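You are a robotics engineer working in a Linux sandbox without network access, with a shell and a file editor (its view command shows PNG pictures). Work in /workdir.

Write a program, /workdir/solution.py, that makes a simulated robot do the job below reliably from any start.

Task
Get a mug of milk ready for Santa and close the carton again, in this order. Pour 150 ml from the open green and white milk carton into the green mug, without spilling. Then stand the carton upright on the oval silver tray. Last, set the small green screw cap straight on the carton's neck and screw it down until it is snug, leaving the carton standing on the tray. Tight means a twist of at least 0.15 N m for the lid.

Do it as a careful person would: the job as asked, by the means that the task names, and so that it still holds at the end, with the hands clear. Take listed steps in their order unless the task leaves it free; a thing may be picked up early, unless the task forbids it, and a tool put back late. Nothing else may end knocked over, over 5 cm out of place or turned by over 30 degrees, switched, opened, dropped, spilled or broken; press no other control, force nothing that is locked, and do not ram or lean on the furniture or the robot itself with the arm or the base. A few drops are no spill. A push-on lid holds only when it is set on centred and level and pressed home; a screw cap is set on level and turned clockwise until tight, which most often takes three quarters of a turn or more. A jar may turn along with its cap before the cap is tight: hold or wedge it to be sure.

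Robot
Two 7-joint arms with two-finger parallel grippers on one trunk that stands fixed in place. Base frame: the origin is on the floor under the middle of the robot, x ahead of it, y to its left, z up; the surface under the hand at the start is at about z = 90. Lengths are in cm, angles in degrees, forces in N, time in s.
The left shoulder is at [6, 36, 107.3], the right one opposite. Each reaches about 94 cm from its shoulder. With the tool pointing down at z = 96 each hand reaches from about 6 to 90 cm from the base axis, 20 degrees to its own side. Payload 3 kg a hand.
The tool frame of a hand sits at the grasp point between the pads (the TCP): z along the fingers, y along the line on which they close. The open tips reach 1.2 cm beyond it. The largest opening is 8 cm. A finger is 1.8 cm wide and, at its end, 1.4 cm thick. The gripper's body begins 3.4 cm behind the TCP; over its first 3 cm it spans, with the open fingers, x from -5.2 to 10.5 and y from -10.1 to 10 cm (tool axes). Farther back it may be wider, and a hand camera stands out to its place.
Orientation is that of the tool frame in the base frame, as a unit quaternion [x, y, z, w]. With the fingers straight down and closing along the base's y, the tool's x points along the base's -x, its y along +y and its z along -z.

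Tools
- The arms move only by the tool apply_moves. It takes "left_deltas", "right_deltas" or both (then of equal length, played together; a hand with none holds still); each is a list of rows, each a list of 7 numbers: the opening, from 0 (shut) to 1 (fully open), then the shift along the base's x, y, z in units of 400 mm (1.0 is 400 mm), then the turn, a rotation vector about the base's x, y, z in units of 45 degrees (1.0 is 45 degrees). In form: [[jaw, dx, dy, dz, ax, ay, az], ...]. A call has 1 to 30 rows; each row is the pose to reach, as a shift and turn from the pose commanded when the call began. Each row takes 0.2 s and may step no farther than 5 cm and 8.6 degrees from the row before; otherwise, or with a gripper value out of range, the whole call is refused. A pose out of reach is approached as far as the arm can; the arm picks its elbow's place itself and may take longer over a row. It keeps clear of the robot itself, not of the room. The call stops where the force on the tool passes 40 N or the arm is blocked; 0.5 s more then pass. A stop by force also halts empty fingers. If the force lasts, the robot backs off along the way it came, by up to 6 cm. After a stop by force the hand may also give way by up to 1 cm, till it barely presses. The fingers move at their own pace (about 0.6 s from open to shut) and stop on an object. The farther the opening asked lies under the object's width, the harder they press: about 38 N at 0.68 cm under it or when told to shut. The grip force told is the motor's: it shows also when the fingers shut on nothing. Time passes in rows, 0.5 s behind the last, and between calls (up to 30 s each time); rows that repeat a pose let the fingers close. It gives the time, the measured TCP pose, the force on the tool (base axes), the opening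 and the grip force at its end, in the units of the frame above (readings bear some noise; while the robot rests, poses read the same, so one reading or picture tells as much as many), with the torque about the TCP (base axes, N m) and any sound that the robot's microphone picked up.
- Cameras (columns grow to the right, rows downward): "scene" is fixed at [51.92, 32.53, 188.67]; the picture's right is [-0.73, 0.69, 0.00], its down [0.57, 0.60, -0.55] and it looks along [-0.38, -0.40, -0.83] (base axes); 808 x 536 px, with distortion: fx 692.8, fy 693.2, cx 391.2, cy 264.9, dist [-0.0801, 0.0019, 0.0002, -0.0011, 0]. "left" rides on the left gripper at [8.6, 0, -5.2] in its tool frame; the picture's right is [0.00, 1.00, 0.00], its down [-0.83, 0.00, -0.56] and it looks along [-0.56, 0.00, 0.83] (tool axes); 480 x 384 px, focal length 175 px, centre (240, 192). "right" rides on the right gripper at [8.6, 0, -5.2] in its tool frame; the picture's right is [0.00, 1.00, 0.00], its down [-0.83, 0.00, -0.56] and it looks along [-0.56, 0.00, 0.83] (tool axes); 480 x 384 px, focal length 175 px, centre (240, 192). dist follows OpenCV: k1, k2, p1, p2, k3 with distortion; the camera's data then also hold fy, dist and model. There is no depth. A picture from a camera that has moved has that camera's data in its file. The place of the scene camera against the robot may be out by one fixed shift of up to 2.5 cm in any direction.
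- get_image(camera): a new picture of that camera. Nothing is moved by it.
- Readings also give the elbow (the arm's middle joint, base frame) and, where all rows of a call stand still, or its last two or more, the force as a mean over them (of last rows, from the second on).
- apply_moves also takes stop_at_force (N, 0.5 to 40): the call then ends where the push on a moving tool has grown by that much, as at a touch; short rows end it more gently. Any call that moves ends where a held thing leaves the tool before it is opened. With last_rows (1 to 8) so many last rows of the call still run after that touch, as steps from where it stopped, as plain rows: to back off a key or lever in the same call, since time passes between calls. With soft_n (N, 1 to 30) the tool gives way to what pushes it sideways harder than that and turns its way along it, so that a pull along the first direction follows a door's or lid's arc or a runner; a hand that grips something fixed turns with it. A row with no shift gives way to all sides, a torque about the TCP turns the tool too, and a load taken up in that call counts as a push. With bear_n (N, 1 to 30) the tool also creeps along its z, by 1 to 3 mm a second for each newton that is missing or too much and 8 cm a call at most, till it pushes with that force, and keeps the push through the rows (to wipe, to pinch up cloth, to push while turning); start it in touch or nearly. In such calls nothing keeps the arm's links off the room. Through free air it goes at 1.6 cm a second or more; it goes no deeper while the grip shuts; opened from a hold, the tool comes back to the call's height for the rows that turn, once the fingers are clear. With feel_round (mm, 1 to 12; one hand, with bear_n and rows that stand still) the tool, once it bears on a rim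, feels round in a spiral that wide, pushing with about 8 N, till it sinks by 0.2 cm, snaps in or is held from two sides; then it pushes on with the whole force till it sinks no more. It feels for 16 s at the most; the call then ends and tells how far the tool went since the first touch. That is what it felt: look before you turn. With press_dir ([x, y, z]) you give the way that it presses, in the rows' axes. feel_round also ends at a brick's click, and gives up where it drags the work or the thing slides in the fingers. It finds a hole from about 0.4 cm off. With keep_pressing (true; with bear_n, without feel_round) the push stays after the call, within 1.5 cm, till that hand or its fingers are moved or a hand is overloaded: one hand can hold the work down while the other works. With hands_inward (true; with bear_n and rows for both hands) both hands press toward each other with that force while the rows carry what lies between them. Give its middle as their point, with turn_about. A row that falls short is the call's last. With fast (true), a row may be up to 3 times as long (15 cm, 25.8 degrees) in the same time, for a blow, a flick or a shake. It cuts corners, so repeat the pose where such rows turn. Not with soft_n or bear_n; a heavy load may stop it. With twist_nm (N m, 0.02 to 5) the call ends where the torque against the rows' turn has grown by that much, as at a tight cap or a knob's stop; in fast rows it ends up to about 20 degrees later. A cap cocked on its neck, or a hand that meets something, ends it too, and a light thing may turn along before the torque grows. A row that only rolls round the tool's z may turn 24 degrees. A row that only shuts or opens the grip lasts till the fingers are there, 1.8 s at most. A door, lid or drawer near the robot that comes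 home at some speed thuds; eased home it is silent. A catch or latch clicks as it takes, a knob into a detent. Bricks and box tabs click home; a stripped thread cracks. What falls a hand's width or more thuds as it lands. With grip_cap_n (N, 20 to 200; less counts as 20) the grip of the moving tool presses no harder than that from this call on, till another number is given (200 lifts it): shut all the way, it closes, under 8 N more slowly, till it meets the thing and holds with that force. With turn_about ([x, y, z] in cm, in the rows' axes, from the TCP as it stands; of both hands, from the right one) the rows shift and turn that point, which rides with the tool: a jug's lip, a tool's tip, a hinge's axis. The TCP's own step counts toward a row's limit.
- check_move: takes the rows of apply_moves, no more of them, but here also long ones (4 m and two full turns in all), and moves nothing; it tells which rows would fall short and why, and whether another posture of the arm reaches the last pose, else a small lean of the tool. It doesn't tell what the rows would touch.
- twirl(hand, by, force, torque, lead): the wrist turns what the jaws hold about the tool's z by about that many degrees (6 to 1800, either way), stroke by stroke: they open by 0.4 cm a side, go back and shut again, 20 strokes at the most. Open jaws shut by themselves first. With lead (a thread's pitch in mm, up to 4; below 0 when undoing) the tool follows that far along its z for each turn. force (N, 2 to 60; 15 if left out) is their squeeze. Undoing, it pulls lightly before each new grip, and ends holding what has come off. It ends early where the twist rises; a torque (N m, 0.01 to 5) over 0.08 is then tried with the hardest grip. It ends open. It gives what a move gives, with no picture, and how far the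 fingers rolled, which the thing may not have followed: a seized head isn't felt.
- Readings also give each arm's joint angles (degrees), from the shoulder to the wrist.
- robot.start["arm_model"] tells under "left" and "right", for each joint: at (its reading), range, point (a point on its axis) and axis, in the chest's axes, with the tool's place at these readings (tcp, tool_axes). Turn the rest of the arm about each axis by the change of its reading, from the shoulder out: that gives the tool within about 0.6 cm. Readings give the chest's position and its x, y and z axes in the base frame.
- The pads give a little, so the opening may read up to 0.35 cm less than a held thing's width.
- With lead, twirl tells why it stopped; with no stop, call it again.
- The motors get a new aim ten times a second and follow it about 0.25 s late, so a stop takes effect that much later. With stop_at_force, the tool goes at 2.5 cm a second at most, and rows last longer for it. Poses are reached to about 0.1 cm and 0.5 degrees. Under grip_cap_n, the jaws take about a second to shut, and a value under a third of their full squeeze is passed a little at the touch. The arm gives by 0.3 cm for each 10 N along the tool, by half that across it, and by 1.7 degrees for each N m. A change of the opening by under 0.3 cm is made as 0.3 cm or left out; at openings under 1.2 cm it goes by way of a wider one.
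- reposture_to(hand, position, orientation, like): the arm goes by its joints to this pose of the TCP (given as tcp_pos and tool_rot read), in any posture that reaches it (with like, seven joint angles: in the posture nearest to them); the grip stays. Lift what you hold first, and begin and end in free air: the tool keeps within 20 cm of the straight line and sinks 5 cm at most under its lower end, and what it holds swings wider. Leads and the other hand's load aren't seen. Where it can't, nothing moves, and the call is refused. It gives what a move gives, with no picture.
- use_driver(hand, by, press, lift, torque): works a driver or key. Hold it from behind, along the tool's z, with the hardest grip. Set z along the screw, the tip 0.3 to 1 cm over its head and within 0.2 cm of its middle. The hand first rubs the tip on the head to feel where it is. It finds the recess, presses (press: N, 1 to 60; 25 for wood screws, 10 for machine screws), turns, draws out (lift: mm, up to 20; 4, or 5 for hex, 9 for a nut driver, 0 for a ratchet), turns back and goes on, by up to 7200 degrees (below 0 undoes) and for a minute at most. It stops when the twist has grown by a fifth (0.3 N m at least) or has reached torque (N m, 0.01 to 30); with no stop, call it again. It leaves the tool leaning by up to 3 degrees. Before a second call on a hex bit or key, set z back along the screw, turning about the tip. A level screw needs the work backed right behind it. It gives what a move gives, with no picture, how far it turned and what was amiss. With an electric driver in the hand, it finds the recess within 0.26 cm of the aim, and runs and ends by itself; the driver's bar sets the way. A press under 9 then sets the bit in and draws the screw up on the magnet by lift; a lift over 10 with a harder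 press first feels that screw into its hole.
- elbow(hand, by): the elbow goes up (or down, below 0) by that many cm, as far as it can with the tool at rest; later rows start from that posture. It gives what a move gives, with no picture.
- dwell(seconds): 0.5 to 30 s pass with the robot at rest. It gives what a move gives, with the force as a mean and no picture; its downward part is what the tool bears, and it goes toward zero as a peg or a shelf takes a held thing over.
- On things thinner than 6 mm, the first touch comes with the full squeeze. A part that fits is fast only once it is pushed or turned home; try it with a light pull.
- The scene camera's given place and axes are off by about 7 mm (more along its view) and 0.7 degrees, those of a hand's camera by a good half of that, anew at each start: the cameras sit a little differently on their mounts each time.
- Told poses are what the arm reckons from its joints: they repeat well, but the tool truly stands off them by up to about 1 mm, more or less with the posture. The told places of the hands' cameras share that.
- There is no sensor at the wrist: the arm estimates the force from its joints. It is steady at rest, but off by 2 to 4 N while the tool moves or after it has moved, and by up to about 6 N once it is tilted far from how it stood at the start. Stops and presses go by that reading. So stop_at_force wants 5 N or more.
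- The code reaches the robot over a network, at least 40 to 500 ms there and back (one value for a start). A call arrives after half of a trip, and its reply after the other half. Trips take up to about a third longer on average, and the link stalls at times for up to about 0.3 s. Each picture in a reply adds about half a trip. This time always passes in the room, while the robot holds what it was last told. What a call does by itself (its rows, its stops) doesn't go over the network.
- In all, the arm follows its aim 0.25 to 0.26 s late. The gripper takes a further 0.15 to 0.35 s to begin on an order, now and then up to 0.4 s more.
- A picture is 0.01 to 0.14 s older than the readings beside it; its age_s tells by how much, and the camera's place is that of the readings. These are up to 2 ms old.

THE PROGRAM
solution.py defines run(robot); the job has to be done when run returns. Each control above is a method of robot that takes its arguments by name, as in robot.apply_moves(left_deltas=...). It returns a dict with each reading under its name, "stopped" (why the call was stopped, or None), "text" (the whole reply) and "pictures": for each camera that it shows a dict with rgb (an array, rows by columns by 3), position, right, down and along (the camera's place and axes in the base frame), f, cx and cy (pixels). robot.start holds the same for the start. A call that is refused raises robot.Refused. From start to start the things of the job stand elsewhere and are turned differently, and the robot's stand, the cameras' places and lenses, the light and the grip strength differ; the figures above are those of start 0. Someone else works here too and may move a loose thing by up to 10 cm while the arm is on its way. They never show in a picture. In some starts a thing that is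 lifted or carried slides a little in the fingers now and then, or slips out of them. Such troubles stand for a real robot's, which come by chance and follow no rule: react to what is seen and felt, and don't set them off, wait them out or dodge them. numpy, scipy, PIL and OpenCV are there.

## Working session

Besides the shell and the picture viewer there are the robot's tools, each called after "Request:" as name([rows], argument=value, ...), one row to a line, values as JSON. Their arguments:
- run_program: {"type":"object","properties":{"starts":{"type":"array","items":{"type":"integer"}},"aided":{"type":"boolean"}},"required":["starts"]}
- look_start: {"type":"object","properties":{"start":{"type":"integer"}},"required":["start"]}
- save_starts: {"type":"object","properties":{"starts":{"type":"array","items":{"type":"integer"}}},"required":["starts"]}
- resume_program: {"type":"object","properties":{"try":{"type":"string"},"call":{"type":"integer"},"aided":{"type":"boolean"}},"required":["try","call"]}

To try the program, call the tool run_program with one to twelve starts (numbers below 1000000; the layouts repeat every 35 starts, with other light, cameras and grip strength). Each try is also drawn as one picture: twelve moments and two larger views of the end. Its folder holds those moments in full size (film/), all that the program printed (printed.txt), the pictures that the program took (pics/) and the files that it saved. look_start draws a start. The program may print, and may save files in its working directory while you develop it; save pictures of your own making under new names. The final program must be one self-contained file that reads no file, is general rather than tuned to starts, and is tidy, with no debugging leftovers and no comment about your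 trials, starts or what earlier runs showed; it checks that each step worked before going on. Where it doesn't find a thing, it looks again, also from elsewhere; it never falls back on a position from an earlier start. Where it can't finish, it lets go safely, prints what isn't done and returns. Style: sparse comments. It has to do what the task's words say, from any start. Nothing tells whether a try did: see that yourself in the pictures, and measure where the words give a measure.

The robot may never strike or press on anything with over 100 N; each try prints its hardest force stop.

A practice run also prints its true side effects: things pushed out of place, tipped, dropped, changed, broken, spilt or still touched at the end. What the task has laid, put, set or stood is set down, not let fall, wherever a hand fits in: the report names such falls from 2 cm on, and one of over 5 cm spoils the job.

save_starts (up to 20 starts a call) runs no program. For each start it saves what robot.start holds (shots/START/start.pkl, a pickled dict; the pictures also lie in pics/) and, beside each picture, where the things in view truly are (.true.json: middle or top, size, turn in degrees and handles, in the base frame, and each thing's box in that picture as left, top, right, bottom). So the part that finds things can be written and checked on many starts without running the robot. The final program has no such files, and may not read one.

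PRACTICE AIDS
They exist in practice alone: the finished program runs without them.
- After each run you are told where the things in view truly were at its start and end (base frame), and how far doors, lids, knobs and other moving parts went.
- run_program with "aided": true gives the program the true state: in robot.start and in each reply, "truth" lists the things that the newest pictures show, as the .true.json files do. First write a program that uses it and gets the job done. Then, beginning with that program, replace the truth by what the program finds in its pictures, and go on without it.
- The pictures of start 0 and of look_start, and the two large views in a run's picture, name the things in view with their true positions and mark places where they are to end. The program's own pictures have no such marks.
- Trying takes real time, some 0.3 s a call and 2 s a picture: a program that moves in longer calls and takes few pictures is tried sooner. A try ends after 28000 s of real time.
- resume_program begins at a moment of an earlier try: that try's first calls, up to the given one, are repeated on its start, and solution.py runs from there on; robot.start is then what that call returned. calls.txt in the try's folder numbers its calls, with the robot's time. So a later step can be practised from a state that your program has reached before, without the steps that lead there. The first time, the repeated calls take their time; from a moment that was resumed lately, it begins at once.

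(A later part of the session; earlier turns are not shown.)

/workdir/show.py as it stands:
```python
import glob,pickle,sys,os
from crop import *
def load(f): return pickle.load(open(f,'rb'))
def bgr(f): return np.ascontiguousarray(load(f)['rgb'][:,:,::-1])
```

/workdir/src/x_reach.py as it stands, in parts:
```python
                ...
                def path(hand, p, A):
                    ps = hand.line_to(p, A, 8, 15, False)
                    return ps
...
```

```bash
cd /workdir && sed -n 960,1430p solution.py
```

```text
        """Hold the carton beside the mug, from a side that both arms reach and that is clear of the handle."""
        easiest = np.clip(-90 - self.mug[1], -115, -88)
        for shift in sorted(range(-36, 37, 3), key=abs):
            side = easiest + shift
            if self.handle is not None and abs(wrap(self.handle - side - 132)) < 27:
                continue
            poses = [pour_pose(self.mug, side, tilt, self.held[0]) for tilt in (0, 40, 70, 90, 105)]
            if not self.left.reaches(poses):
                continue
            self.left.move(*poses[0], step=2.5, swing=4)
            self.see_held_carton()
            self.side = side
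            self.tilt_to(FIRST_TILT)
            if self.right.reaches([RIGHT_REST, *watch_poses(self.mug, side)]):
                return
            self.tilt_to(0)
        raise Trouble("the mug is out of reach")

    def tilt_to(self, tilt, swing=3.0):
        count = row_count(0, tilt - self.tilt, 1, swing)
        tilts = self.tilt + (tilt - self.tilt) * (eased(count) if count > 3 else np.arange(1, count + 1) / count)
        poses = [pour_pose(self.mug, self.side, t, self.held[0]) for t in tilts]
        self.tilt = tilt
        self.left.follow(self.left.line_to(*poses[0], 3.5, 7, False) + poses[1:])

    def take_up_watch(self):
        self.right.move(*RIGHT_REST)
        mug, self.watch = self.mug, watch_poses(self.mug, self.side)
        for pose in self.watch:
            self.right.move(*pose)
            view = self.right.look()
            if not self.see_mug(view, mug) or norm(self.mug - mug) > 1.2:
                self.mug = mug
                raise Lost("the mug is not where it was")
        self.gauge.aim(view, self.mug)

    def leave_mug(self):
        if self.tilt > FIRST_TILT:
            self.tilt_to(FIRST_TILT)
        if self.watch:
            near, self.watch = self.watch[0], None
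            self.right.move(*near)
            self.right.move(*RIGHT_REST)
        if self.tilt > 0:
            self.tilt_to(0)

    def find_mug_again(self):
        for eye in MUG_LOOKOUTS:
            pose = looking_down(self.mug * FLAT + eye)
            if self.right.reaches([pose]):
                self.right.move(*pose)
                if self.see_mug(self.right.look(), self.mug):
                    self.right.move(*RIGHT_REST)
                    return
        raise Trouble("the mug was not found again")

    def look_into_mug(self):
        view = self.right.look()
        if not self.gauge.in_place(view):
            raise Lost("the mug is not where it was")
        return view

    def let_out(self, volume):
        """Tilt on by as much as lets that many more ml over the lip."""
        if self.tilt >= LAST_TILT:
            raise Trouble("the carton is empty")
        self.tilt_to(np.clip(tilt_keeping(kept_at(self.tilt) - volume), self.tilt - 4, self.tilt + 5), swing=1.5)

    def await_milk(self):
        """Tilt in steps until milk falls into the mug."""
        view = self.look_into_mug()
        before = self.gauge.volume(view)
        while True:
            last, tilt = view, self.tilt
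            if before == 0:
                self.gauge.take_as_empty(view)
            self.let_out(20 if before else 35)
            view = self.look_into_mug()
            splashed, volume = self.gauge.splashed(last, view), self.gauge.volume(view)
            if splashed or volume > before + 4:
                return
            if self.tilt > 70 and self.tilt // 5 != tilt // 5:
                self.see_held_carton()

    def run_milk(self):
        """Keep the milk running, ever more slowly, until it is about to reach the mark."""
        times, volumes, view, dry_tilt = [], [], None, self.tilt
        while kept_at(dry_tilt) - kept_at(self.tilt) < WANTED + 90:
            times.append(self.readings["time"])
            last, view = view, self.look_into_mug()
            volumes.append(self.gauge.volume(view))
            if last and not any(volumes) and not self.gauge.splashed(last, view):
                dry_tilt = self.tilt
            period, volume, rate = 1.0, volumes[-1], 2.0
            if len(times) > 2:
                period = times[-1] - times[-2]
                recent = max(4, int(4.5 / period) + 1)
                volume, rate = trend(times[-recent:], volumes[-recent:])
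            wanted_rate = np.clip((WANTED - volume) / 6, 2.5, 6)
            if volume + wanted_rate * period >= WANTED:
                return
            self.let_out((2 * wanted_rate - max(rate, 0)) * period)
        raise Trouble("the level in the mug does not rise as it should")

    def stop_milk(self):
        self.tilt_to(max(min(tilt_keeping(kept_at(self.tilt) + 110), self.tilt - 3), FIRST_TILT), swing=4)

    def fill_mug(self):
        for _ in range(4):
            try:
                self.await_milk()
                self.run_milk()
            finally:
                self.stop_milk()
            self.left.note(self.robot.dwell(seconds=3))
            self.poured = self.gauge.volume(self.look_into_mug())
            if self.poured > WANTED - LEEWAY:
                return
        raise Trouble(f"the mug holds only about {self.poured:.0f} ml")

    def pour(self):
        for _ in range(5):
            self.bring_to_mug()
            if self.has_slid(3):
                self.leave_mug()
                self.put_carton_back()
                self.fetch_carton()
                continue
            try:
                self.take_up_watch()
                self.fill_mug()
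            except Lost:
                self.leave_mug()
                self.find_mug_again()
                continue
            self.leave_mug()
            excess = ", which is too much" if self.poured > WANTED + 2 * LEEWAY else ""
            print(f"The mug holds about {self.poured:.0f} ml{excess}.")
            return
        raise Trouble("the mug does not stay in its place")

    # ---- the tray

    def tray_spot(self):
        """A little off the tray's middle, on the robot's side, where the hands have room."""
        middle, length = self.tray
        return (middle + TRAY_OFFSET * heading(90 + wrap(length - 90, 180))) * FLAT

    def tray_share(self, points):
        """How far out on the tray the points are: 0 in its middle, 1 on its rim."""
        middle, length = self.tray
        return np.linalg.norm((points - middle) @ rotation(length * UP) * FLAT / TRAY_HALVES, axis=-1)

    def see_tray(self, view):
        """Update the tray's place, and tell whether it has stayed where it was."""
        tray, before = fit_tray(view, self.tray[0], 12), self.tray[0]
        self.tray = tray or self.tray
        return tray is not None and norm(tray[0] - before) < 1.5

    def stand_on_tray(self):
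        for _ in range(4):
            self.find_tray()
            self.carry_carton(self.tray_spot() - 18 * heading(HOLD_SIDE), HOLD_SIDE)
            if self.see_tray(self.right.look()):
                self.carry_carton(self.tray_spot(), HOLD_SIDE)
                self.floor = TRAY_FLOOR
                gap = self.lower_carton()
                if abs(gap) < 0.6:
                    self.leave_carton()
                    return
                self.floor = TABLE
                self.raise_carton()
            self.carry_carton(self.tray_spot() - 28 * heading(HOLD_SIDE), HOLD_SIDE)
        raise Trouble("the carton did not come to stand on the tray")

    # ---- the cap

    def find_cap(self):
        for eye in CAP_LOOKOUTS:
            if self.held and norm((eye - self.left.place) * FLAT) < 22:
                continue
            self.right.move(*looking_down(eye))
            view = self.right.look()
            self.see_tray(view)
            for floor in (TABLE, TRAY_FLOOR):
                cap = lying_cap(view, view.origin * FLAT + floor * UP, 25)
                if cap is not None and (self.tray_share(cap) < 1) == (floor > TABLE):
                    self.cap = cap
                    return True
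        return False

    def room_for(self, turn):
        """The least gap between the hand at the cap and the carton, the mug and the tray's rim."""
        offset, axes = cap_grasp(turn)
        points, radii = self.cap + offset + HAND_BULK[:, :3] @ axes.T, HAND_BULK[:, 3]
        rim = self.tray[0] + (arc(0.95, 0.3) * TRAY_HALVES) @ rotation(self.tray[1] * UP).T
        carton = self.left.place + self.left.axes @ self.held[0] if self.held else self.carton.place
        posts = [(carton, 4.5), (self.mug, 6.0)] + [(point, 0.6) for point in rim]
        return min(np.min(np.linalg.norm((points - top) * FLAT, axis=1) - radii - radius, initial=9.0,
                          where=points[:, 2] - radii < top[2]) for top, radius in posts)

    def hover_over_cap(self, up, reach):
        offset, axes = cap_grasp(self.cap_turn)
        self.right.move(self.cap + offset + up * UP, axes)
        view = self.right.look()
        cap = lying_cap(view, self.cap, reach)
        if cap is None:
            raise Lost("the cap is not where it was")
        self.cap = cap
        return view

    def pick_cap(self, turn):
        """Pick the cap up with the hand at that heading, and tell whether the way down was free."""
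        self.cap_turn = turn
        offset, axes = cap_grasp(turn)
        self.hover_over_cap(32, 3)
        if not self.right.reaches([(self.cap + offset + up * UP, axes) for up in (20, 10, 0)]):
            return False
        self.hover_over_cap(12, 2)
        self.right.grip(4.2)
        if self.right.touch_down(8.5, 0.5, 9):
            return False
        view = self.hover_over_cap(3.5, 1)
        self.cap_upturned = shows_hollow(view, self.cap)
        self.right.move(self.cap + offset + 3.2 * UP)
        if self.right.touch_down(3.2, 0.5, 9) and self.right.place[2] > self.cap[2] + offset[2] + 0.2:
            return False
        self.right.grip(0, grip_cap_n=20)
        self.held_cap = (self.cap - self.right.place) @ self.right.axes
        self.cap_home = self.cap_home or (self.cap, axes)
        self.expect_cap()
        return True

    def lift_cap(self):
        """Lift the gripped cap. Where it slides in the fingers, set it down again."""
        start, seat = self.right.place, cap_sag(self.right.look(), self.cap_foot())
        for height in (self.cap[2] + 3, self.carton.place[2] + CAP_CLEARANCE):
            self.move_cap(self.cap * FLAT + height * UP)
            sag = cap_sag(self.right.look(), self.cap_foot())
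            if sag - seat > 0.2:
                self.right.move(start + 1.5 * UP)
                self.right.touch_down(1.5, 0.25, 6)
                raise Dropped("the cap has slid in the fingers")

    def cap_turns(self):
        """Headings for the hand at the cap, the best first. On the tray, the fingers keep off its slope."""
        turns = sorted(range(135, 361, 15), key=lambda turn: abs(turn - PICK_HEADING - 1))
        if self.cap[2] > TABLE + 1:
            turns.sort(key=lambda turn: max(0.65, *self.tray_share(self.cap + 3.5 * heading([turn - 90, turn + 90]))))
        return [turn for turn in turns if self.room_for(turn) > 1.0]

    def take_cap(self):
        for turn in self.cap_turns():
            if self.pick_cap(turn):
                self.lift_cap()
                return True
            self.right.rise_to(self.cap[2] + 34)
        return False

    def cap_foot(self):
        return self.right.place + self.right.axes @ self.held_cap

    def expect_cap(self):
        if self.held_cap is not None and abs(self.right.opening - 2 * CAP_RADIUS) > 0.45:
            raise Dropped("the cap is not in the fingers")

    def move_cap(self, foot, axes=None, **pace):
        axes = self.right.axes if axes is None else axes
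        self.right.move(foot - axes @ self.held_cap, axes, **pace)
        self.expect_cap()

    def hover_over_carton(self, up=CAP_CLEARANCE):
        offset, axes = cap_grasp(CAP_HEADING)
        place = self.carton.place + offset + up * UP
        self.right.rise_to(place[2])
        self.right.move(place, axes)
        self.expect_cap()

    def find_carton_again(self):
        self.hover_over_carton(18)
        view = self.right.look()
        for floor in (TRAY_FLOOR, TABLE):
            fit = find_carton(view, floor)
            if fit and (self.tray_share(fit.place) < 1) == (floor > TABLE):
                self.carton, self.floor = fit, floor
                break
        self.hover_over_carton()

    def steady_carton(self):
        """Hold the carton where the left camera, as it sits on its mount, sees what is over the neck."""
        higher = 0.8 * max(-self.left.mount[0], 0)
        farther = np.clip(self.left.mount[2], higher, 1.0)
        for _ in range(4):
            if not self.see_carton(self.right.look()):
                self.find_carton_again()
            try:
                self.close_in(HOLD_SIDE, HOLD_DEPTH - higher, GRIP_INSET + farther, [(16, 0), (9, -2)])
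                return
            except Lost:
                self.draw_back()
                self.left.move(*LEFT_REST)
        raise Trouble("the carton could not be held on the tray")

    def line_up_cap(self, top):
        """Centre the cap just over the neck, as both cameras see it. Tells whether it was seen."""
        for _ in range(6):
            side_view, high_view = self.left.look(), self.right.look()
            seen = cap_from_side(side_view, top, self.cap_foot())
            if seen is None:
                return False
            sideways, gap, roll = seen
            across = cap_from_above(high_view, top, self.cap_foot() * FLAT + (top[2] + gap) * UP)
            ways = np.array([sight_axes(view, top)[:2, 1] for view in (side_view, high_view)])
            offset = np.r_[np.linalg.solve(ways, [sideways, across or 0]), gap]
            self.held_cap = (top + offset - self.right.place) @ self.right.axes
            roll *= gap > 0.25 and abs(roll) > 2
            if norm(offset[:2]) < 0.06 and gap < 0.5 and not roll:
                break
            level = rotation(-roll * sight_axes(side_view, top)[:, 0])
            self.move_cap(top + 0.3 * UP, level @ self.right.axes, step=0.5)
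        return True

    def seat_cap(self):
        for attempt in range(5):
            if attempt % 2 == 0:
                self.move_cap(self.carton.place + 2.5 * UP, step=2)
                top = neck_from_side(self.left.look(), self.carton.place)
                if top is not None:
                    self.carton = self.carton._replace(place=top)
            self.move_cap(self.carton.place + (0.85 - 0.1 * attempt) * UP, step=0.7)
            if self.line_up_cap(self.carton.place):
                self.right.touch_down(1.2, 0.1, 6)
                if self.cap_foot()[2] - self.carton.place[2] < SEATED:
                    return
        raise Trouble("the cap would not go onto the neck")

    def cap_is_down(self):
        seen = cap_on_neck(self.left.look(), self.carton.place)
        return seen is not None and seen[0] < SCREWED_DOWN and abs(seen[1]) <= 4

    def tighten_cap(self):
        grasp = self.cap_foot() * FLAT + (self.carton.place[2] + 0.95) * UP
        self.held_cap = None
        self.right.grip(4.0)
        self.right.move(grasp, pointing_down(bearing(self.right.axes[:, 0])), step=0.5, swing=4)
        self.right.grip(4.0, grip_cap_n=200)
        for _ in range(4):
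            stopped = self.right.note(self.robot.twirl(hand="right", by=300, force=15, torque=TWIST, lead=3))
            self.right.grip(4.5)
            self.right.move(self.right.place * FLAT + (grasp[2] + 3) * UP, step=1)
            if self.cap_is_down() and stopped and "torque asked for" in stopped:
                self.right.rise_to(grasp[2] + 14)
                return
            self.right.move(grasp - 0.15 * UP, step=1)
        raise Trouble("the cap did not get tight")

    def hold_carton_aside(self):
        self.hover_over_carton()
        self.steady_carton()
        self.right.move(*looking_down(TRAY_LOOKOUTS[0]))
        self.lift_carton()
        self.left.move(*LEFT_REST, step=2.5, swing=4)
        self.see_held_carton()

    def lay_cap(self, hand, foot, axes):
        """Lower the cap, whose foot is given in the tool frame, to where it was first picked up."""
        place = self.cap_home[0] - axes @ foot
        hand.move(place * FLAT + hand.place[2] * UP, axes)
        hand.move(place + 2 * UP)
        hand.touch_down(2.5, 0.25, 6)

    def turn_cap_over(self):
        """Pass the upturned cap to the left hand, which takes it by its top and lays it down."""
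        top, way = self.carton.place + HANDOVER, heading(75) * cos(15) - UP * sin(15)
        self.right.rise_to(top[2])
        self.move_cap(top, frame(way, -UP) @ rotation([0, CAP_LEAN, 0]))
        try:
            self.left.move(top + 10 * way, frame(-way, heading(165)))
            self.left.grip(4.2)
            self.left.move(top + 2 * way)
            self.left.move(top + 0.15 * way, step=0.5)
            self.left.grip(0, grip_cap_n=20)
            if abs(self.left.opening - 2 * CAP_RADIUS) > 0.45:
                raise Lost("the left hand missed the cap")
            self.held_cap = None
            self.right.grip(4.2)
            self.right.move(self.right.place - 6 * way, step=1.5)
            self.right.move(*looking_down(TRAY_LOOKOUTS[1]))
            self.lay_cap(self.left, (0.15 + CAP_HEIGHT) * UP, pointing_down(180))
        finally:
            self.left.grip(4.2, grip_cap_n=200)
            self.left.rise_to(top[2])
            self.left.move(*LEFT_REST)
            self.left.grip(8)

    def fetch_cap(self):
        """Pick the cap up, and tell whether it is in hand, top up. One that has fallen may take several calls."""
        found = self.find_cap()
        if not (found and self.take_cap()):
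            if self.held:
                raise Trouble("the hand finds no room at the cap" if found else "the cap was not found")
            self.hold_carton_aside()
            return False
        if self.held:
            self.stand_on_tray()
        if self.cap_upturned:
            self.turn_cap_over()
        return not self.cap_upturned

    def close_carton(self):
        for _ in range(10):
            try:
                if self.fetch_cap():
                    self.hover_over_carton()
                    self.steady_carton()
                    self.seat_cap()
                    break
            except (Lost, Dropped):
                self.held_cap = None
                self.right.grip(4.2)
                self.right.rise_to(self.carton.place[2] + 12)
                if self.held and (self.carton_gap() < 4 or not self.holds_carton()):
                    self.leave_carton()
        else:
            raise Trouble("the cap could not be brought to the neck")
        self.tighten_cap()
        if self.floor > TABLE and self.tray_share(self.carton.place) < 0.55:
            self.leave_carton()
        else:
            self.right.move(*RIGHT_REST)
            self.lift_carton()
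            self.stand_on_tray()

    # ---- giving up

    def put_carton_back(self):
        if self.held:
            if self.carton_gap() > 4:
                self.carry_carton(self.carton.place, HOLD_SIDE)
            self.lower_carton()
            self.leave_carton()

    def put_cap_back(self):
        if self.held_cap is not None:
            self.lay_cap(self.right, self.held_cap, self.cap_home[1])
        self.right.grip(4.2)
        self.right.rise_to(128)

    def make_way(self):
        self.right.rise_to(137)

    def let_go(self):
        for step in (self.leave_mug, self.make_way, self.put_carton_back, self.put_cap_back):
            try:
                step()
            except (Trouble, self.robot.Refused) as trouble:
                print(f"While letting go: {trouble}.")


def run(robot):
    job = Job(robot)
    steps = [("pick up the carton", job.fetch_carton), ("pour the milk", job.pour),
             ("stand the carton on the tray", job.stand_on_tray), ("screw the cap on", job.close_carton)]
    for done, (_, step) in enumerate(steps):
        try:
            step()
        except (Trouble, robot.Refused) as trouble:
            print(f"Stopped: {trouble}. Not done: {', '.join(name for name, _ in steps[done:])}.")
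            job.let_go()
            return
    print("Done.")
```

```bash
cd /workdir && cp solution.py final_v3.py && python3 - <<'E'
import ast,re,collections
src=open('solution.py').read()
t=ast.parse(src)
names=collections.Counter(re.findall(r'[A-Za-z_][A-Za-z_0-9]*',src))
for n in ast.walk(t):
    if isinstance(n,(ast.FunctionDef,ast.ClassDef)) and names[n.name]<2: print('unused def',n.name)
    if isinstance(n,ast.Name) and isinstance(n.ctx,ast.Store) and names[n.id]<2: print('unused name',n.id)
# locals stored but never loaded
for f in ast.walk(t):
    if isinstance(f,ast.FunctionDef):
        st={n.id for n in ast.walk(f) if isinstance(n,ast.Name) and isinstance(n.ctx,ast.Store)}
        ld={n.id for n in ast.walk(f) if isinstance(n,ast.Name) and isinstance(n.ctx,ast.Load)}
        u=st-ld-{'_'}
        if u: print(f.name,u)
E
```

```text
unused def run
```

Request:
run_program(starts=[1044,1045,1046,1047,1048,1049,1050,1051,1052,1053,1054,1055])

```text
start 1044: the program ran to its end; ended at 296 s after 182 calls; force stops 0; side effects: none; picture: runs/067_start1044/film.png
truly, at the start (base frame, cm): milk carton middle [33.4, -7.9, 101.6], turned -23.0 degrees; mug middle [35.8, 5.1, 94.7], turned 178.0 degrees; silver tray middle [32.4, -43.8, 91.7], turned -80.0 degrees; berry sprig middle [45.9, -18.5, 92.7], turned -80.0 degrees; table lamp middle [34.9, -64.8, 107.5], turned -90.0 degrees
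truly, at the end (base frame, cm): milk carton middle [32.5, -40.9, 103.6], turned -12.0 degrees; mug middle [35.8, 5.1, 94.7], turned 178.0 degrees; silver tray middle [32.4, -43.8, 91.7], turned -80.0 degrees; lid middle [32.5, -40.9, 115.1], turned -55.0 degrees; berry sprig middle [45.9, -18.5, 92.7], turned -80.0 degrees; table lamp middle [34.9, -64.8, 107.5], turned -90.0 degrees; left sideboard drawer middle [47.2, -3.6, 76.1], slid to 0.0 (shut 0.0, open 34.0)
truly, parts that move: left sideboard drawer slides from 0 (shut) to 340 (open) mm: 0 at the start, 0 to 0 on the way, 0 at the end
The mug holds about 150 ml.
Done.

start 1045: the program ran to its end; ended at 232 s after 198 calls; force stops 0; side effects: none; picture: runs/067_start1045/film.png
truly, at the start (base frame, cm): milk carton middle [31.6, -14.9, 101.6], turned -47.0 degrees; mug middle [33.2, 3.2, 94.7], turned -7.0 degrees; silver tray middle [32.4, -43.8, 91.7], turned -80.0 degrees; table lamp middle [34.9, -64.8, 107.5], turned -90.0 degrees; berry sprig middle [45.9, -18.5, 92.7], turned -80.0 degrees; fir garland middle [63.2, -50.2, 103.3], turned -90.0 degrees
truly, at the end (base frame, cm): milk carton middle [32.0, -41.3, 103.6], turned -10.0 degrees; mug middle [33.2, 3.2, 94.7], turned -7.0 degrees; silver tray middle [32.4, -43.8, 91.7], turned -80.0 degrees; lid middle [32.0, -41.3, 115.0], turned -40.0 degrees; berry sprig middle [45.9, -18.5, 92.7], turned -80.0 degrees; table lamp middle [34.9, -64.8, 107.5], turned -90.0 degrees; left sideboard drawer middle [47.2, -3.6, 76.1], slid to 0.0 (shut 0.0, open 34.0)
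truly, parts that move: left sideboard drawer slides from 0 (shut) to 340 (open) mm: 0 at the start, 0 to 0 on the way, 0 at the end; wide sideboard drawer slides from 0 (shut) to 340 (open) mm: 0 at the start, 0 to 0 on the way, 0 at the end
The mug holds about 150 ml.
Done.

start 1046: the program ran to its end; ended at 272 s after 179 calls; force stops 0; side effects: none; picture: runs/067_start1046/film.png
truly, at the start (base frame, cm): milk carton middle [30.2, -6.4, 101.6], turned 0.0 degrees; mug middle [33.7, 8.7, 94.7], turned -74.0 degrees; silver tray middle [27.4, -38.8, 91.7], turned -80.0 degrees; table lamp middle [29.9, -59.8, 107.5], turned -90.0 degrees; fir garland middle [58.2, -45.2, 103.3], turned -90.0 degrees
truly, at the end (base frame, cm): milk carton middle [26.6, -36.7, 103.6], turned -10.0 degrees; mug middle [33.7, 8.7, 94.7], turned -74.0 degrees; silver tray middle [27.4, -38.8, 91.7], turned -80.0 degrees; lid middle [26.6, -36.7, 115.1], turned -53.0 degrees; berry sprig middle [40.9, -13.5, 92.7], turned -80.0 degrees; table lamp middle [29.9, -59.8, 107.5], turned -90.0 degrees; left sideboard drawer middle [42.2, 1.4, 76.1], slid to 0.0 (shut 0.0, open 34.0)
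truly, parts that move: left sideboard drawer slides from 0 (shut) to 340 (open) mm: 0 at the start, 0 to 0 on the way, 0 at the end; wide sideboard drawer slides from 0 (shut) to 340 (open) mm: 0 at the start, 0 to 0 on the way, 0 at the end
The mug holds about 146 ml.
Done.

start 1047: the program ran to its end; ended at 281 s after 193 calls; force stops 0; side effects: none; picture: runs/067_start1047/film.png
truly, at the start (base frame, cm): milk carton middle [26.8, -5.6, 101.6], turned 106.0 degrees; mug middle [26.8, 10.3, 94.7], turned 76.0 degrees; silver tray middle [27.4, -43.8, 91.7], turned -80.0 degrees; table lamp middle [29.9, -64.8, 107.5], turned -90.0 degrees; fir garland middle [58.2, -50.2, 103.3], turned -90.0 degrees; berry sprig middle [40.9, -18.5, 92.7], turned -80.0 degrees
truly, at the end (base frame, cm): milk carton middle [27.2, -41.3, 103.6], turned 80.0 degrees; mug middle [26.8, 10.3, 94.7], turned 76.0 degrees; silver tray middle [27.4, -43.8, 91.7], turned -80.0 degrees; lid middle [27.2, -41.3, 115.0], turned -53.0 degrees; berry sprig middle [40.9, -18.5, 92.7], turned -80.0 degrees; table lamp middle [29.9, -64.8, 107.5], turned -90.0 degrees; left sideboard drawer middle [42.2, -3.6, 76.1], slid to 0.0 (shut 0.0, open 34.0)
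truly, parts that move: left sideboard drawer slides from 0 (shut) to 340 (open) mm: 0 at the start, 0 to 0 on the way, 0 at the end; wide sideboard drawer slides from 0 (shut) to 340 (open) mm: 0 at the start, 0 to 0 on the way, 0 at the end
The mug holds about 148 ml.
Done.

start 1048: the program ran to its end; ended at 289 s after 238 calls; force stops 0; side effects: none; picture: runs/067_start1048/film.png
truly, at the start (base frame, cm): milk carton middle [26.5, -9.1, 101.6], turned 23.0 degrees; mug middle [26.1, 8.8, 94.7], turned 23.0 degrees; silver tray middle [27.4, -38.8, 91.7], turned -80.0 degrees; table lamp middle [29.9, -59.8, 107.5], turned -90.0 degrees; berry sprig middle [40.9, -13.5, 92.7], turned -80.0 degrees; fir garland middle [58.2, -45.2, 103.3], turned -90.0 degrees
truly, at the end (base frame, cm): milk carton middle [26.9, -36.4, 103.6], turned 80.0 degrees; mug middle [30.0, 5.5, 94.7], turned 23.0 degrees; silver tray middle [27.4, -38.8, 91.7], turned -80.0 degrees; lid middle [26.9, -36.4, 115.0], turned -41.0 degrees; berry sprig middle [40.9, -13.5, 92.7], turned -80.0 degrees; table lamp middle [29.9, -59.8, 107.5], turned -90.0 degrees; left sideboard drawer middle [42.2, 1.4, 76.1], slid to 0.0 (shut 0.0, open 34.0)
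truly, parts that move: left sideboard drawer slides from 0 (shut) to 340 (open) mm: 0 at the start, 0 to 0 on the way, 0 at the end
The mug holds about 150 ml.
Done.

start 1049: the program ran to its end; ended at 253 s after 221 calls; force stops 0; side effects: none; picture: runs/067_start1049/film.png
truly, at the start (base frame, cm): milk carton middle [30.0, -8.0, 101.6], turned -90.0 degrees; mug middle [28.7, 10.4, 94.7], turned -43.0 degrees; silver tray middle [27.4, -38.8, 91.7], turned -80.0 degrees; fir garland middle [58.2, -45.2, 103.3], turned -90.0 degrees; table lamp middle [29.9, -59.8, 107.5], turned -90.0 degrees; berry sprig middle [40.9, -13.5, 92.7], turned -80.0 degrees
truly, at the end (base frame, cm): milk carton middle [26.8, -36.9, 103.6], turned -100.0 degrees; mug middle [31.0, 3.2, 94.7], turned -43.0 degrees; silver tray middle [27.4, -38.8, 91.7], turned -80.0 degrees; lid middle [26.8, -36.9, 115.0], turned -54.0 degrees; berry sprig middle [40.9, -13.5, 92.7], turned -80.0 degrees; table lamp middle [29.9, -59.8, 107.5], turned -90.0 degrees; left sideboard drawer middle [42.2, 1.4, 76.1], slid to 0.0 (shut 0.0, open 34.0)
truly, parts that move: left sideboard drawer slides from 0 (shut) to 340 (open) mm: 0 at the start, 0 to 0 on the way, 0 at the end; wide sideboard drawer slides from 0 (shut) to 340 (open) mm: 0 at the start, 0 to 0 on the way, 0 at the end
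The mug holds about 151 ml.
Done.

start 1050: the program ran to its end; ended at 262 s after 184 calls; force stops 0; side effects: none; picture: runs/067_start1050/film.png
truly, at the start (base frame, cm): milk carton middle [29.7, -10.9, 101.6], turned 177.0 degrees; mug middle [25.9, 17.8, 94.7], turned 55.0 degrees; silver tray middle [27.4, -38.8, 91.7], turned -80.0 degrees; table lamp middle [29.9, -59.8, 107.5], turned -90.0 degrees; fir garland middle [58.2, -45.2, 103.3], turned -90.0 degrees
truly, at the end (base frame, cm): milk carton middle [26.7, -36.2, 103.6], turned 170.0 degrees; mug middle [25.9, 17.8, 94.7], turned 55.0 degrees; silver tray middle [27.4, -38.8, 91.7], turned -80.0 degrees; lid middle [26.7, -36.2, 115.0], turned -55.0 degrees; berry sprig middle [40.9, -13.5, 92.7], turned -80.0 degrees; table lamp middle [29.9, -59.8, 107.5], turned -90.0 degrees
truly, parts that move: left sideboard drawer slides from 0 (shut) to 340 (open) mm: 0 at the start, 0 to 0 on the way, 0 at the end
The mug holds about 148 ml.
Done.

start 1051: the program ran to its end; ended at 276 s after 213 calls; force stops 0; side effects: none; picture: runs/067_start1051/film.png
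truly, at the start (base frame, cm): milk carton middle [34.2, -10.2, 101.6], turned -178.0 degrees; mug middle [32.9, 6.2, 94.7], turned -98.0 degrees; silver tray middle [32.4, -43.8, 91.7], turned -80.0 degrees; table lamp middle [34.9, -64.8, 107.5], turned -90.0 degrees; fir garland middle [63.2, -50.2, 103.3], turned -90.0 degrees
truly, at the end (base frame, cm): milk carton middle [31.8, -41.0, 103.6], turned 170.0 degrees; mug middle [31.2, 14.8, 94.7], turned -98.0 degrees; silver tray middle [32.4, -43.8, 91.7], turned -80.0 degrees; lid middle [31.8, -41.0, 115.0], turned -40.0 degrees; berry sprig middle [45.9, -18.5, 92.7], turned -80.0 degrees; table lamp middle [34.9, -64.8, 107.5], turned -90.0 degrees; left sideboard drawer middle [47.2, -3.6, 76.1], slid to 0.0 (shut 0.0, open 34.0)
truly, parts that move: left sideboard drawer slides from 0 (shut) to 340 (open) mm: 0 at the start, 0 to 0 on the way, 0 at the end
The mug holds about 148 ml.
Done.

start 1052: the program ran to its end; ended at 249 s after 203 calls; force stops 0; side effects: none; picture: runs/067_start1052/film.png
truly, at the start (base frame, cm): milk carton middle [29.0, -1.3, 101.6], turned -6.0 degrees; mug middle [29.0, 16.4, 94.7], turned 119.0 degrees; silver tray middle [27.4, -38.8, 91.7], turned -80.0 degrees; table lamp middle [29.9, -59.8, 107.5], turned -90.0 degrees; fir garland middle [58.2, -45.2, 103.3], turned -90.0 degrees
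truly, at the end (base frame, cm): milk carton middle [27.1, -36.3, 103.6], turned -9.0 degrees; mug middle [29.0, 16.4, 94.7], turned 119.0 degrees; silver tray middle [27.4, -38.8, 91.7], turned -80.0 degrees; lid middle [27.1, -36.3, 115.1], turned -38.0 degrees; berry sprig middle [40.9, -13.5, 92.7], turned -80.0 degrees; table lamp middle [29.9, -59.8, 107.5], turned -90.0 degrees; left sideboard drawer middle [42.2, 1.4, 76.1], slid to 0.0 (shut 0.0, open 34.0)
truly, parts that move: left sideboard drawer slides from 0 (shut) to 340 (open) mm: 0 at the start, 0 to 0 on the way, 0 at the end; wide sideboard drawer slides from 0 (shut) to 340 (open) mm: 0 at the start, 0 to 0 on the way, 0 at the end
The mug holds about 151 ml.
Done.

start 1053: the program ran to its end; ended at 246 s after 212 calls; force stops 0; side effects: none; picture: runs/067_start1053/film.png
truly, at the start (base frame, cm): milk carton middle [27.2, -7.6, 101.6], turned 101.0 degrees; mug middle [27.2, 13.1, 94.7], turned 39.0 degrees; silver tray middle [27.4, -38.8, 91.7], turned -80.0 degrees; table lamp middle [29.9, -59.8, 107.5], turned -90.0 degrees; fir garland middle [58.2, -45.2, 103.3], turned -90.0 degrees
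truly, at the end (base frame, cm): milk carton middle [26.9, -36.5, 103.6], turned 80.0 degrees; mug middle [27.2, 13.1, 94.7], turned 39.0 degrees; silver tray middle [27.4, -38.8, 91.7], turned -80.0 degrees; lid middle [26.9, -36.5, 115.1], turned -38.0 degrees; berry sprig middle [40.9, -13.5, 92.7], turned -80.0 degrees; table lamp middle [29.9, -59.8, 107.5], turned -90.0 degrees; left sideboard drawer middle [42.2, 1.4, 76.1], slid to 0.0 (shut 0.0, open 34.0)
truly, parts that move: left sideboard drawer slides from 0 (shut) to 340 (open) mm: 0 at the start, 0 to 0 on the way, 0 at the end; wide sideboard drawer slides from 0 (shut) to 340 (open) mm: 0 at the start, 0 to 0 on the way, 0 at the end
The mug holds about 150 ml.
Done.

start 1054: the program ran to its end; ended at 267 s after 178 calls; force stops 0; side effects: none; picture: runs/067_start1054/film.png
truly, at the start (base frame, cm): milk carton middle [27.9, -7.6, 101.6], turned -14.0 degrees; mug middle [24.9, 11.6, 94.7], turned 84.0 degrees; silver tray middle [27.4, -38.8, 91.7], turned -80.0 degrees; berry sprig middle [40.9, -13.5, 92.7], turned -80.0 degrees; table lamp middle [29.9, -59.8, 107.5], turned -90.0 degrees; fir garland middle [58.2, -45.2, 103.3], turned -90.0 degrees
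truly, at the end (base frame, cm): milk carton middle [26.8, -36.2, 103.6], turned -10.0 degrees; mug middle [24.9, 11.6, 94.7], turned 84.0 degrees; silver tray middle [27.4, -38.8, 91.7], turned -80.0 degrees; lid middle [26.8, -36.2, 115.0], turned -55.0 degrees; berry sprig middle [40.9, -13.5, 92.7], turned -80.0 degrees; table lamp middle [29.9, -59.8, 107.5], turned -90.0 degrees; left sideboard drawer middle [42.2, 1.4, 76.1], slid to 0.0 (shut 0.0, open 34.0)
truly, parts that move: left sideboard drawer slides from 0 (shut) to 340 (open) mm: 0 at the start, 0 to 0 on the way, 0 at the end; wide sideboard drawer slides from 0 (shut) to 340 (open) mm: 0 at the start, 0 to 0 on the way, 0 at the end
The mug holds about 148 ml.
Done.

start 1055: the program ran to its end; ended at 318 s after 258 calls; force stops 0; side effects: none; picture: runs/067_start1055/film.png
truly, at the start (base frame, cm): milk carton middle [28.8, -7.2, 101.6], turned 51.0 degrees; mug middle [31.7, 12.7, 94.7], turned -103.0 degrees; silver tray middle [27.4, -38.8, 91.7], turned -80.0 degrees; table lamp middle [29.9, -59.8, 107.5], turned -90.0 degrees; fir garland middle [58.2, -45.2, 103.3], turned -90.0 degrees
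truly, at the end (base frame, cm): milk carton middle [26.6, -36.7, 103.6], turned 80.0 degrees; silver tray middle [27.4, -38.8, 91.7], turned -80.0 degrees; lid middle [26.6, -36.7, 115.1], turned -38.0 degrees; berry sprig middle [40.9, -13.5, 92.7], turned -80.0 degrees; table lamp middle [29.9, -59.8, 107.5], turned -90.0 degrees; left sideboard drawer middle [42.2, 1.4, 76.1], slid to 0.0 (shut 0.0, open 34.0)
truly, parts that move: left sideboard drawer slides from 0 (shut) to 340 (open) mm: 0 at the start, 0 to 0 on the way, 0 at the end
The mug holds about 146 ml.
Done.
```

View /workdir/runs/067_start1055/film.png

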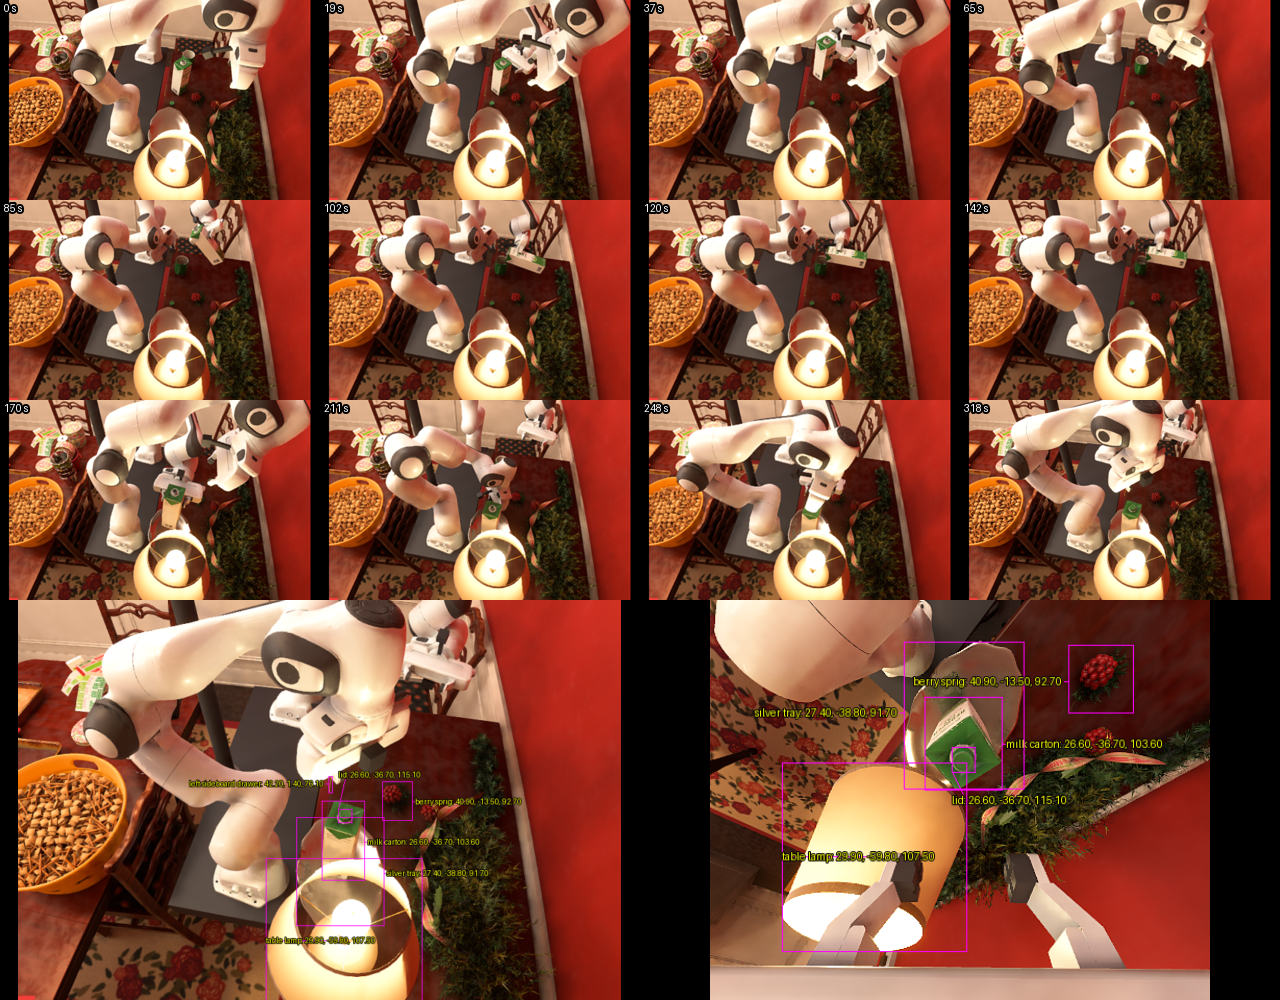

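```bash
cd /workdir && ls runs/067_start1055 runs/067_start1055/film && ls runs/067_start1055/pics | wc -l && ls dev && cat dev/lib.py | head -60 && awk '{print}' runs/067_start1055/calls.txt | cut -c1-110 | head -30
```

```text
runs/067_start1055:
calls.txt
film
film.png
pics
printed.txt
solution.py

runs/067_start1055/film:
00_0s.png
01_19s.png
02_37s.png
03_65s.png
04_85s.png
05_102s.png
06_120s.png
07_142s.png
08_170s.png
09_211s.png
10_248s.png
11_318s.png
218
callof.sh
finger.pkl
fsfm.py
g1.py
g10.py
g2.py
g3.py
g4.py
g5.py
g6.py
g7.py
g8.py
g9.py
gf.py
layouts.pkl
lg.sh
lib.py
pl.py
res.py
stop.py
t.py
t2.py
t3.py
t4.py
t5.py
t6.py
t7.py
t8.py
u1.py
u2.py
u3.py
u4.py
u5.py
u6.py
v0.py
walls.pkl
import sys,glob,os,pickle; sys.path[:0]=['/workdir']
src=''.join(open(f).read() for f in sorted(glob.glob('/workdir/src/p[0-9]_*.py')))
exec(compile(src,'sol','exec'))
from show import load,crop,mont
np.set_printoptions(precision=3,suppress=True,linewidth=200)
def pose_of(S,h): return np.array(S[h+'_tcp_pos'],float),Rotation.from_quat(S[h+'_tool_rot']).as_matrix()
def view_of(f,mount,h=None):
    P=load(f); h=h or ('left' if 'left' in os.path.basename(f) else 'right'); S=P['state']
    v=View(P,*pose_of(S,h),mount,S[h+'_gripper_width']); v.state=S; return v
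_M={}
def start_mount(n,h):
    if (n,h) not in _M: _M[n,h]=find_mount([load(f'/workdir/shots/{n}/start.pkl')['pictures'][h]])
    return _M[n,h]
def draw(v,curves,k=3,box=None,gamma=.8,size=None):
    uv=np.concatenate([v.project(c[0] if isinstance(c,tuple) else c) for c in curves]) if len(curves) else np.zeros((0,2))
    if box is None:
        c=(uv.min(0)+uv.max(0))/2; r=np.ptp(uv,axis=0).max()*.65+4
    else: c=np.array(box[:2],float); r=box[2]
    size=size or 600; k=size/2/r
    im=crop(np.clip(255*(v.picture['rgb'][:,:,::-1]/255.)**gamma,0,255).astype(np.uint8),c[0],c[1],r,size)
    for p in uv: cv2.circle(im,tuple(np.round(((p-c)*k+size/2)*8).astype(int).clip(-10**5,10**5)),12,(255,255,0),-1,cv2.LINE_AA,3)
    return im
def pics(name,runs='01[45]'):
    fs=[f for f in glob.glob(f'/workdir/runs/{runs}_start*/im_*.pkl') if os.path.basename(f)[7:-4]==name]
    return sorted(fs,key=lambda f:(int(f.split('_start')[1].split('/')[0]),f))
def tag(f): return f.split('/')[-2].replace('_start','s')+'/'+os.path.basename(f)[3:6]
def vw(f):
    P=load(f); v=View(P,*pose_of(P['state'],P['hand']),P['mount'],P['state'][P['hand']+'_gripper_width']); v.state=P['state']; v.truth=P.get('truth'); v.tag=tag(f); v.tcp=pose_of(P['state'],P['hand']); return v
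def sheet(ims,cols,out='v/a.png',labels=None):
    ims=[np.ascontiguousarray(i) for i in ims]
    for i,l in zip(ims,labels or []): cv2.putText(i,str(l),(3,14),0,.45,(0,255,255),1,cv2.LINE_AA)
    ims+=[ims[0]*0]*(-len(ims)%cols)
    cv2.imwrite('/workdir/'+out,np.vstack([np.hstack(ims[i:i+cols]) for i in range(0,len(ims),cols)]))
def tmug(T): return np.array(T['mug']['centre'])*FLAT-1.9*heading(T['mug']['yaw'])
def ttop(T): return np.array(T['milk carton']['centre'])*FLAT+UP*(T['milk carton']['centre'][2]+11.65)
def log(*a): pass
def nv(f):
    P=load(f)
    if 'png' in P: P['rgb']=cv2.imdecode(P['png'],1)
    v=View(P,*pose_of(P['state'],P['hand']),P['mount'],P['state'][P['hand']+'_gripper_width']); v.state=P['state']; v.truth=P.get("truth"); v.job=P['job']; v.gauge=P.get('gauge'); v.tag=tag(f); v.tcp=pose_of(P['state'],P['hand']); v.hand=P['hand']; return v
def ims_of(run,pat=''): return sorted(glob.glob(f'/workdir/runs/{run}/im_*{pat}*.pkl'))
def gauge_of(v):
    g=Gauge(); g.empty=v.gauge['empty']; g.aim(v,v.gauge['mug']); return g
1 2.8 s apply_moves
2 3.0 s get_image
3 4.6 s apply_moves
4 6.8 s apply_moves
5 7.0 s get_image
6 10.0 s apply_moves
7 10.2 s get_image
8 11.0 s check_move
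9 14.4 s apply_moves
10 15.8 s apply_moves
11 15.9 s get_image
12 17.7 s apply_moves
13 17.8 s get_image
14 19.3 s apply_moves
15 19.4 s get_image
16 21.3 s apply_moves
17 23.2 s apply_moves
18 25.3 s apply_moves
19 25.4 s get_image
20 27.3 s apply_moves
21 29.1 s apply_moves
22 30.8 s apply_moves
23 32.6 s apply_moves
24 34.2 s apply_moves
25 34.3 s get_image
26 36.7 s apply_moves
27 36.8 s get_image
28 37.0 s check_move
29 40.1 s apply_moves
30 40.2 s get_image
```

```bash
cd /workdir && ls runs/067_start1048/pics | head -30 && cat runs/067_start1048/pics/$(ls runs/067_start1048/pics | grep json | sed -n 5p) && grep -n "dwell\|twirl" runs/067_start10*/calls.txt | cut -c1-120
```

```text
000_left.json
000_left.png
000_right.json
000_right.png
000_scene.json
000_scene.png
003_right.json
003_right.png
007_left.json
007_left.png
010_left.json
010_left.png
012_left.json
012_left.png
015_left.json
015_left.png
025_left.json
025_left.png
029_left.json
029_left.png
031_left.json
031_left.png
033_left.json
033_left.png
038_left.json
038_left.png
041_left.json
041_left.png
044_left.json
044_left.png
{"position": [31.12, 1.91, 144.96], "right": [-0.0021, 1.0, -0.0009], "down": [1.0, 0.0021, -0.0029], "along": [-0.0029, -0.0009, -1.0], "f": 174.7, "cx": 240.0, "cy": 192.0, "age_s": 0.022}runs/067_start1044/calls.txt:116:116 134.7 s dwell
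runs/067_start1044/calls.txt:175:175 281.7 s twirl
runs/067_start1045/calls.txt:132:132 102.4 s dwell
runs/067_start1045/calls.txt:191:191 219.2 s twirl
runs/067_start1046/calls.txt:113:113 120.7 s dwell
runs/067_start1046/calls.txt:172:172 258.5 s twirl
runs/067_start1047/calls.txt:127:127 139.3 s dwell
runs/067_start1047/calls.txt:186:186 267.1 s twirl
runs/067_start1048/calls.txt:169:169 152.9 s dwell
runs/067_start1048/calls.txt:231:231 276.8 s twirl
runs/067_start1049/calls.txt:155:155 128.9 s dwell
runs/067_start1049/calls.txt:214:214 241.3 s twirl
runs/067_start1050/calls.txt:115:115 118.7 s dwell
runs/067_start1050/calls.txt:177:177 248.8 s twirl
runs/067_start1051/calls.txt:147:147 142.1 s dwell
runs/067_start1051/calls.txt:206:206 262.7 s twirl
runs/067_start1052/calls.txt:131:131 106.7 s dwell
runs/067_start1052/calls.txt:196:196 236.1 s twirl
runs/067_start1053/calls.txt:146:146 120.0 s dwell
runs/067_start1053/calls.txt:205:205 234.1 s twirl
runs/067_start1054/calls.txt:112:112 122.7 s dwell
runs/067_start1054/calls.txt:171:171 253.2 s twirl
runs/067_start1055/calls.txt:156:156 145.4 s dwell
runs/067_start1055/calls.txt:251:251 305.9 s twirl
```

```bash
cd /workdir && cat > dev/check_final.py <<'E'
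import sys,glob,os,re,json,cv2,numpy as np
run=sys.argv[1]
def lab(im,t):
    im=np.ascontiguousarray(im); cv2.putText(im,t,(3,14),0,.5,(0,255,255),1,cv2.LINE_AA); return im
mugs,caps=[],[]
for d in sorted(glob.glob(f'runs/{run}_start*')):
    n=d.split('start')[1]
    calls=[l.split() for l in open(d+'/calls.txt')]
    dw=[int(c[0]) for c in calls if c[-1]=='dwell'][-1]
    tw=[int(c[0]) for c in calls if c[-1]=='twirl'][-1]
    pics=sorted((int(os.path.basename(f)[:3]),f) for f in glob.glob(d+'/pics/*.png'))
    m=[f for k,f in pics if k>dw and 'right' in f][0]
    c=[f for k,f in pics if k>tw and 'left' in f][0]
    im=cv2.imread(m); im=np.clip(255*(im/255.)**.75,0,255).astype(np.uint8)
    mugs.append(lab(cv2.resize(im[20:260,100:380],(320,274),interpolation=cv2.INTER_CUBIC),n))
    im=cv2.imread(c); im=np.clip(255*(im/255.)**.75,0,255).astype(np.uint8)
    caps.append(lab(cv2.resize(im[0:150,140:340],(320,240),interpolation=cv2.INTER_CUBIC),n))
for name,ims in (('mugs',mugs),('caps',caps)):
    ims+=[ims[0]*0]*(-len(ims)%4)
    cv2.imwrite(f'v/{name}_{run}.png',np.vstack([np.hstack(ims[i:i+4]) for i in range(0,len(ims),4)]))
E
python3 dev/check_final.py 067
```

```text
(no output)
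```

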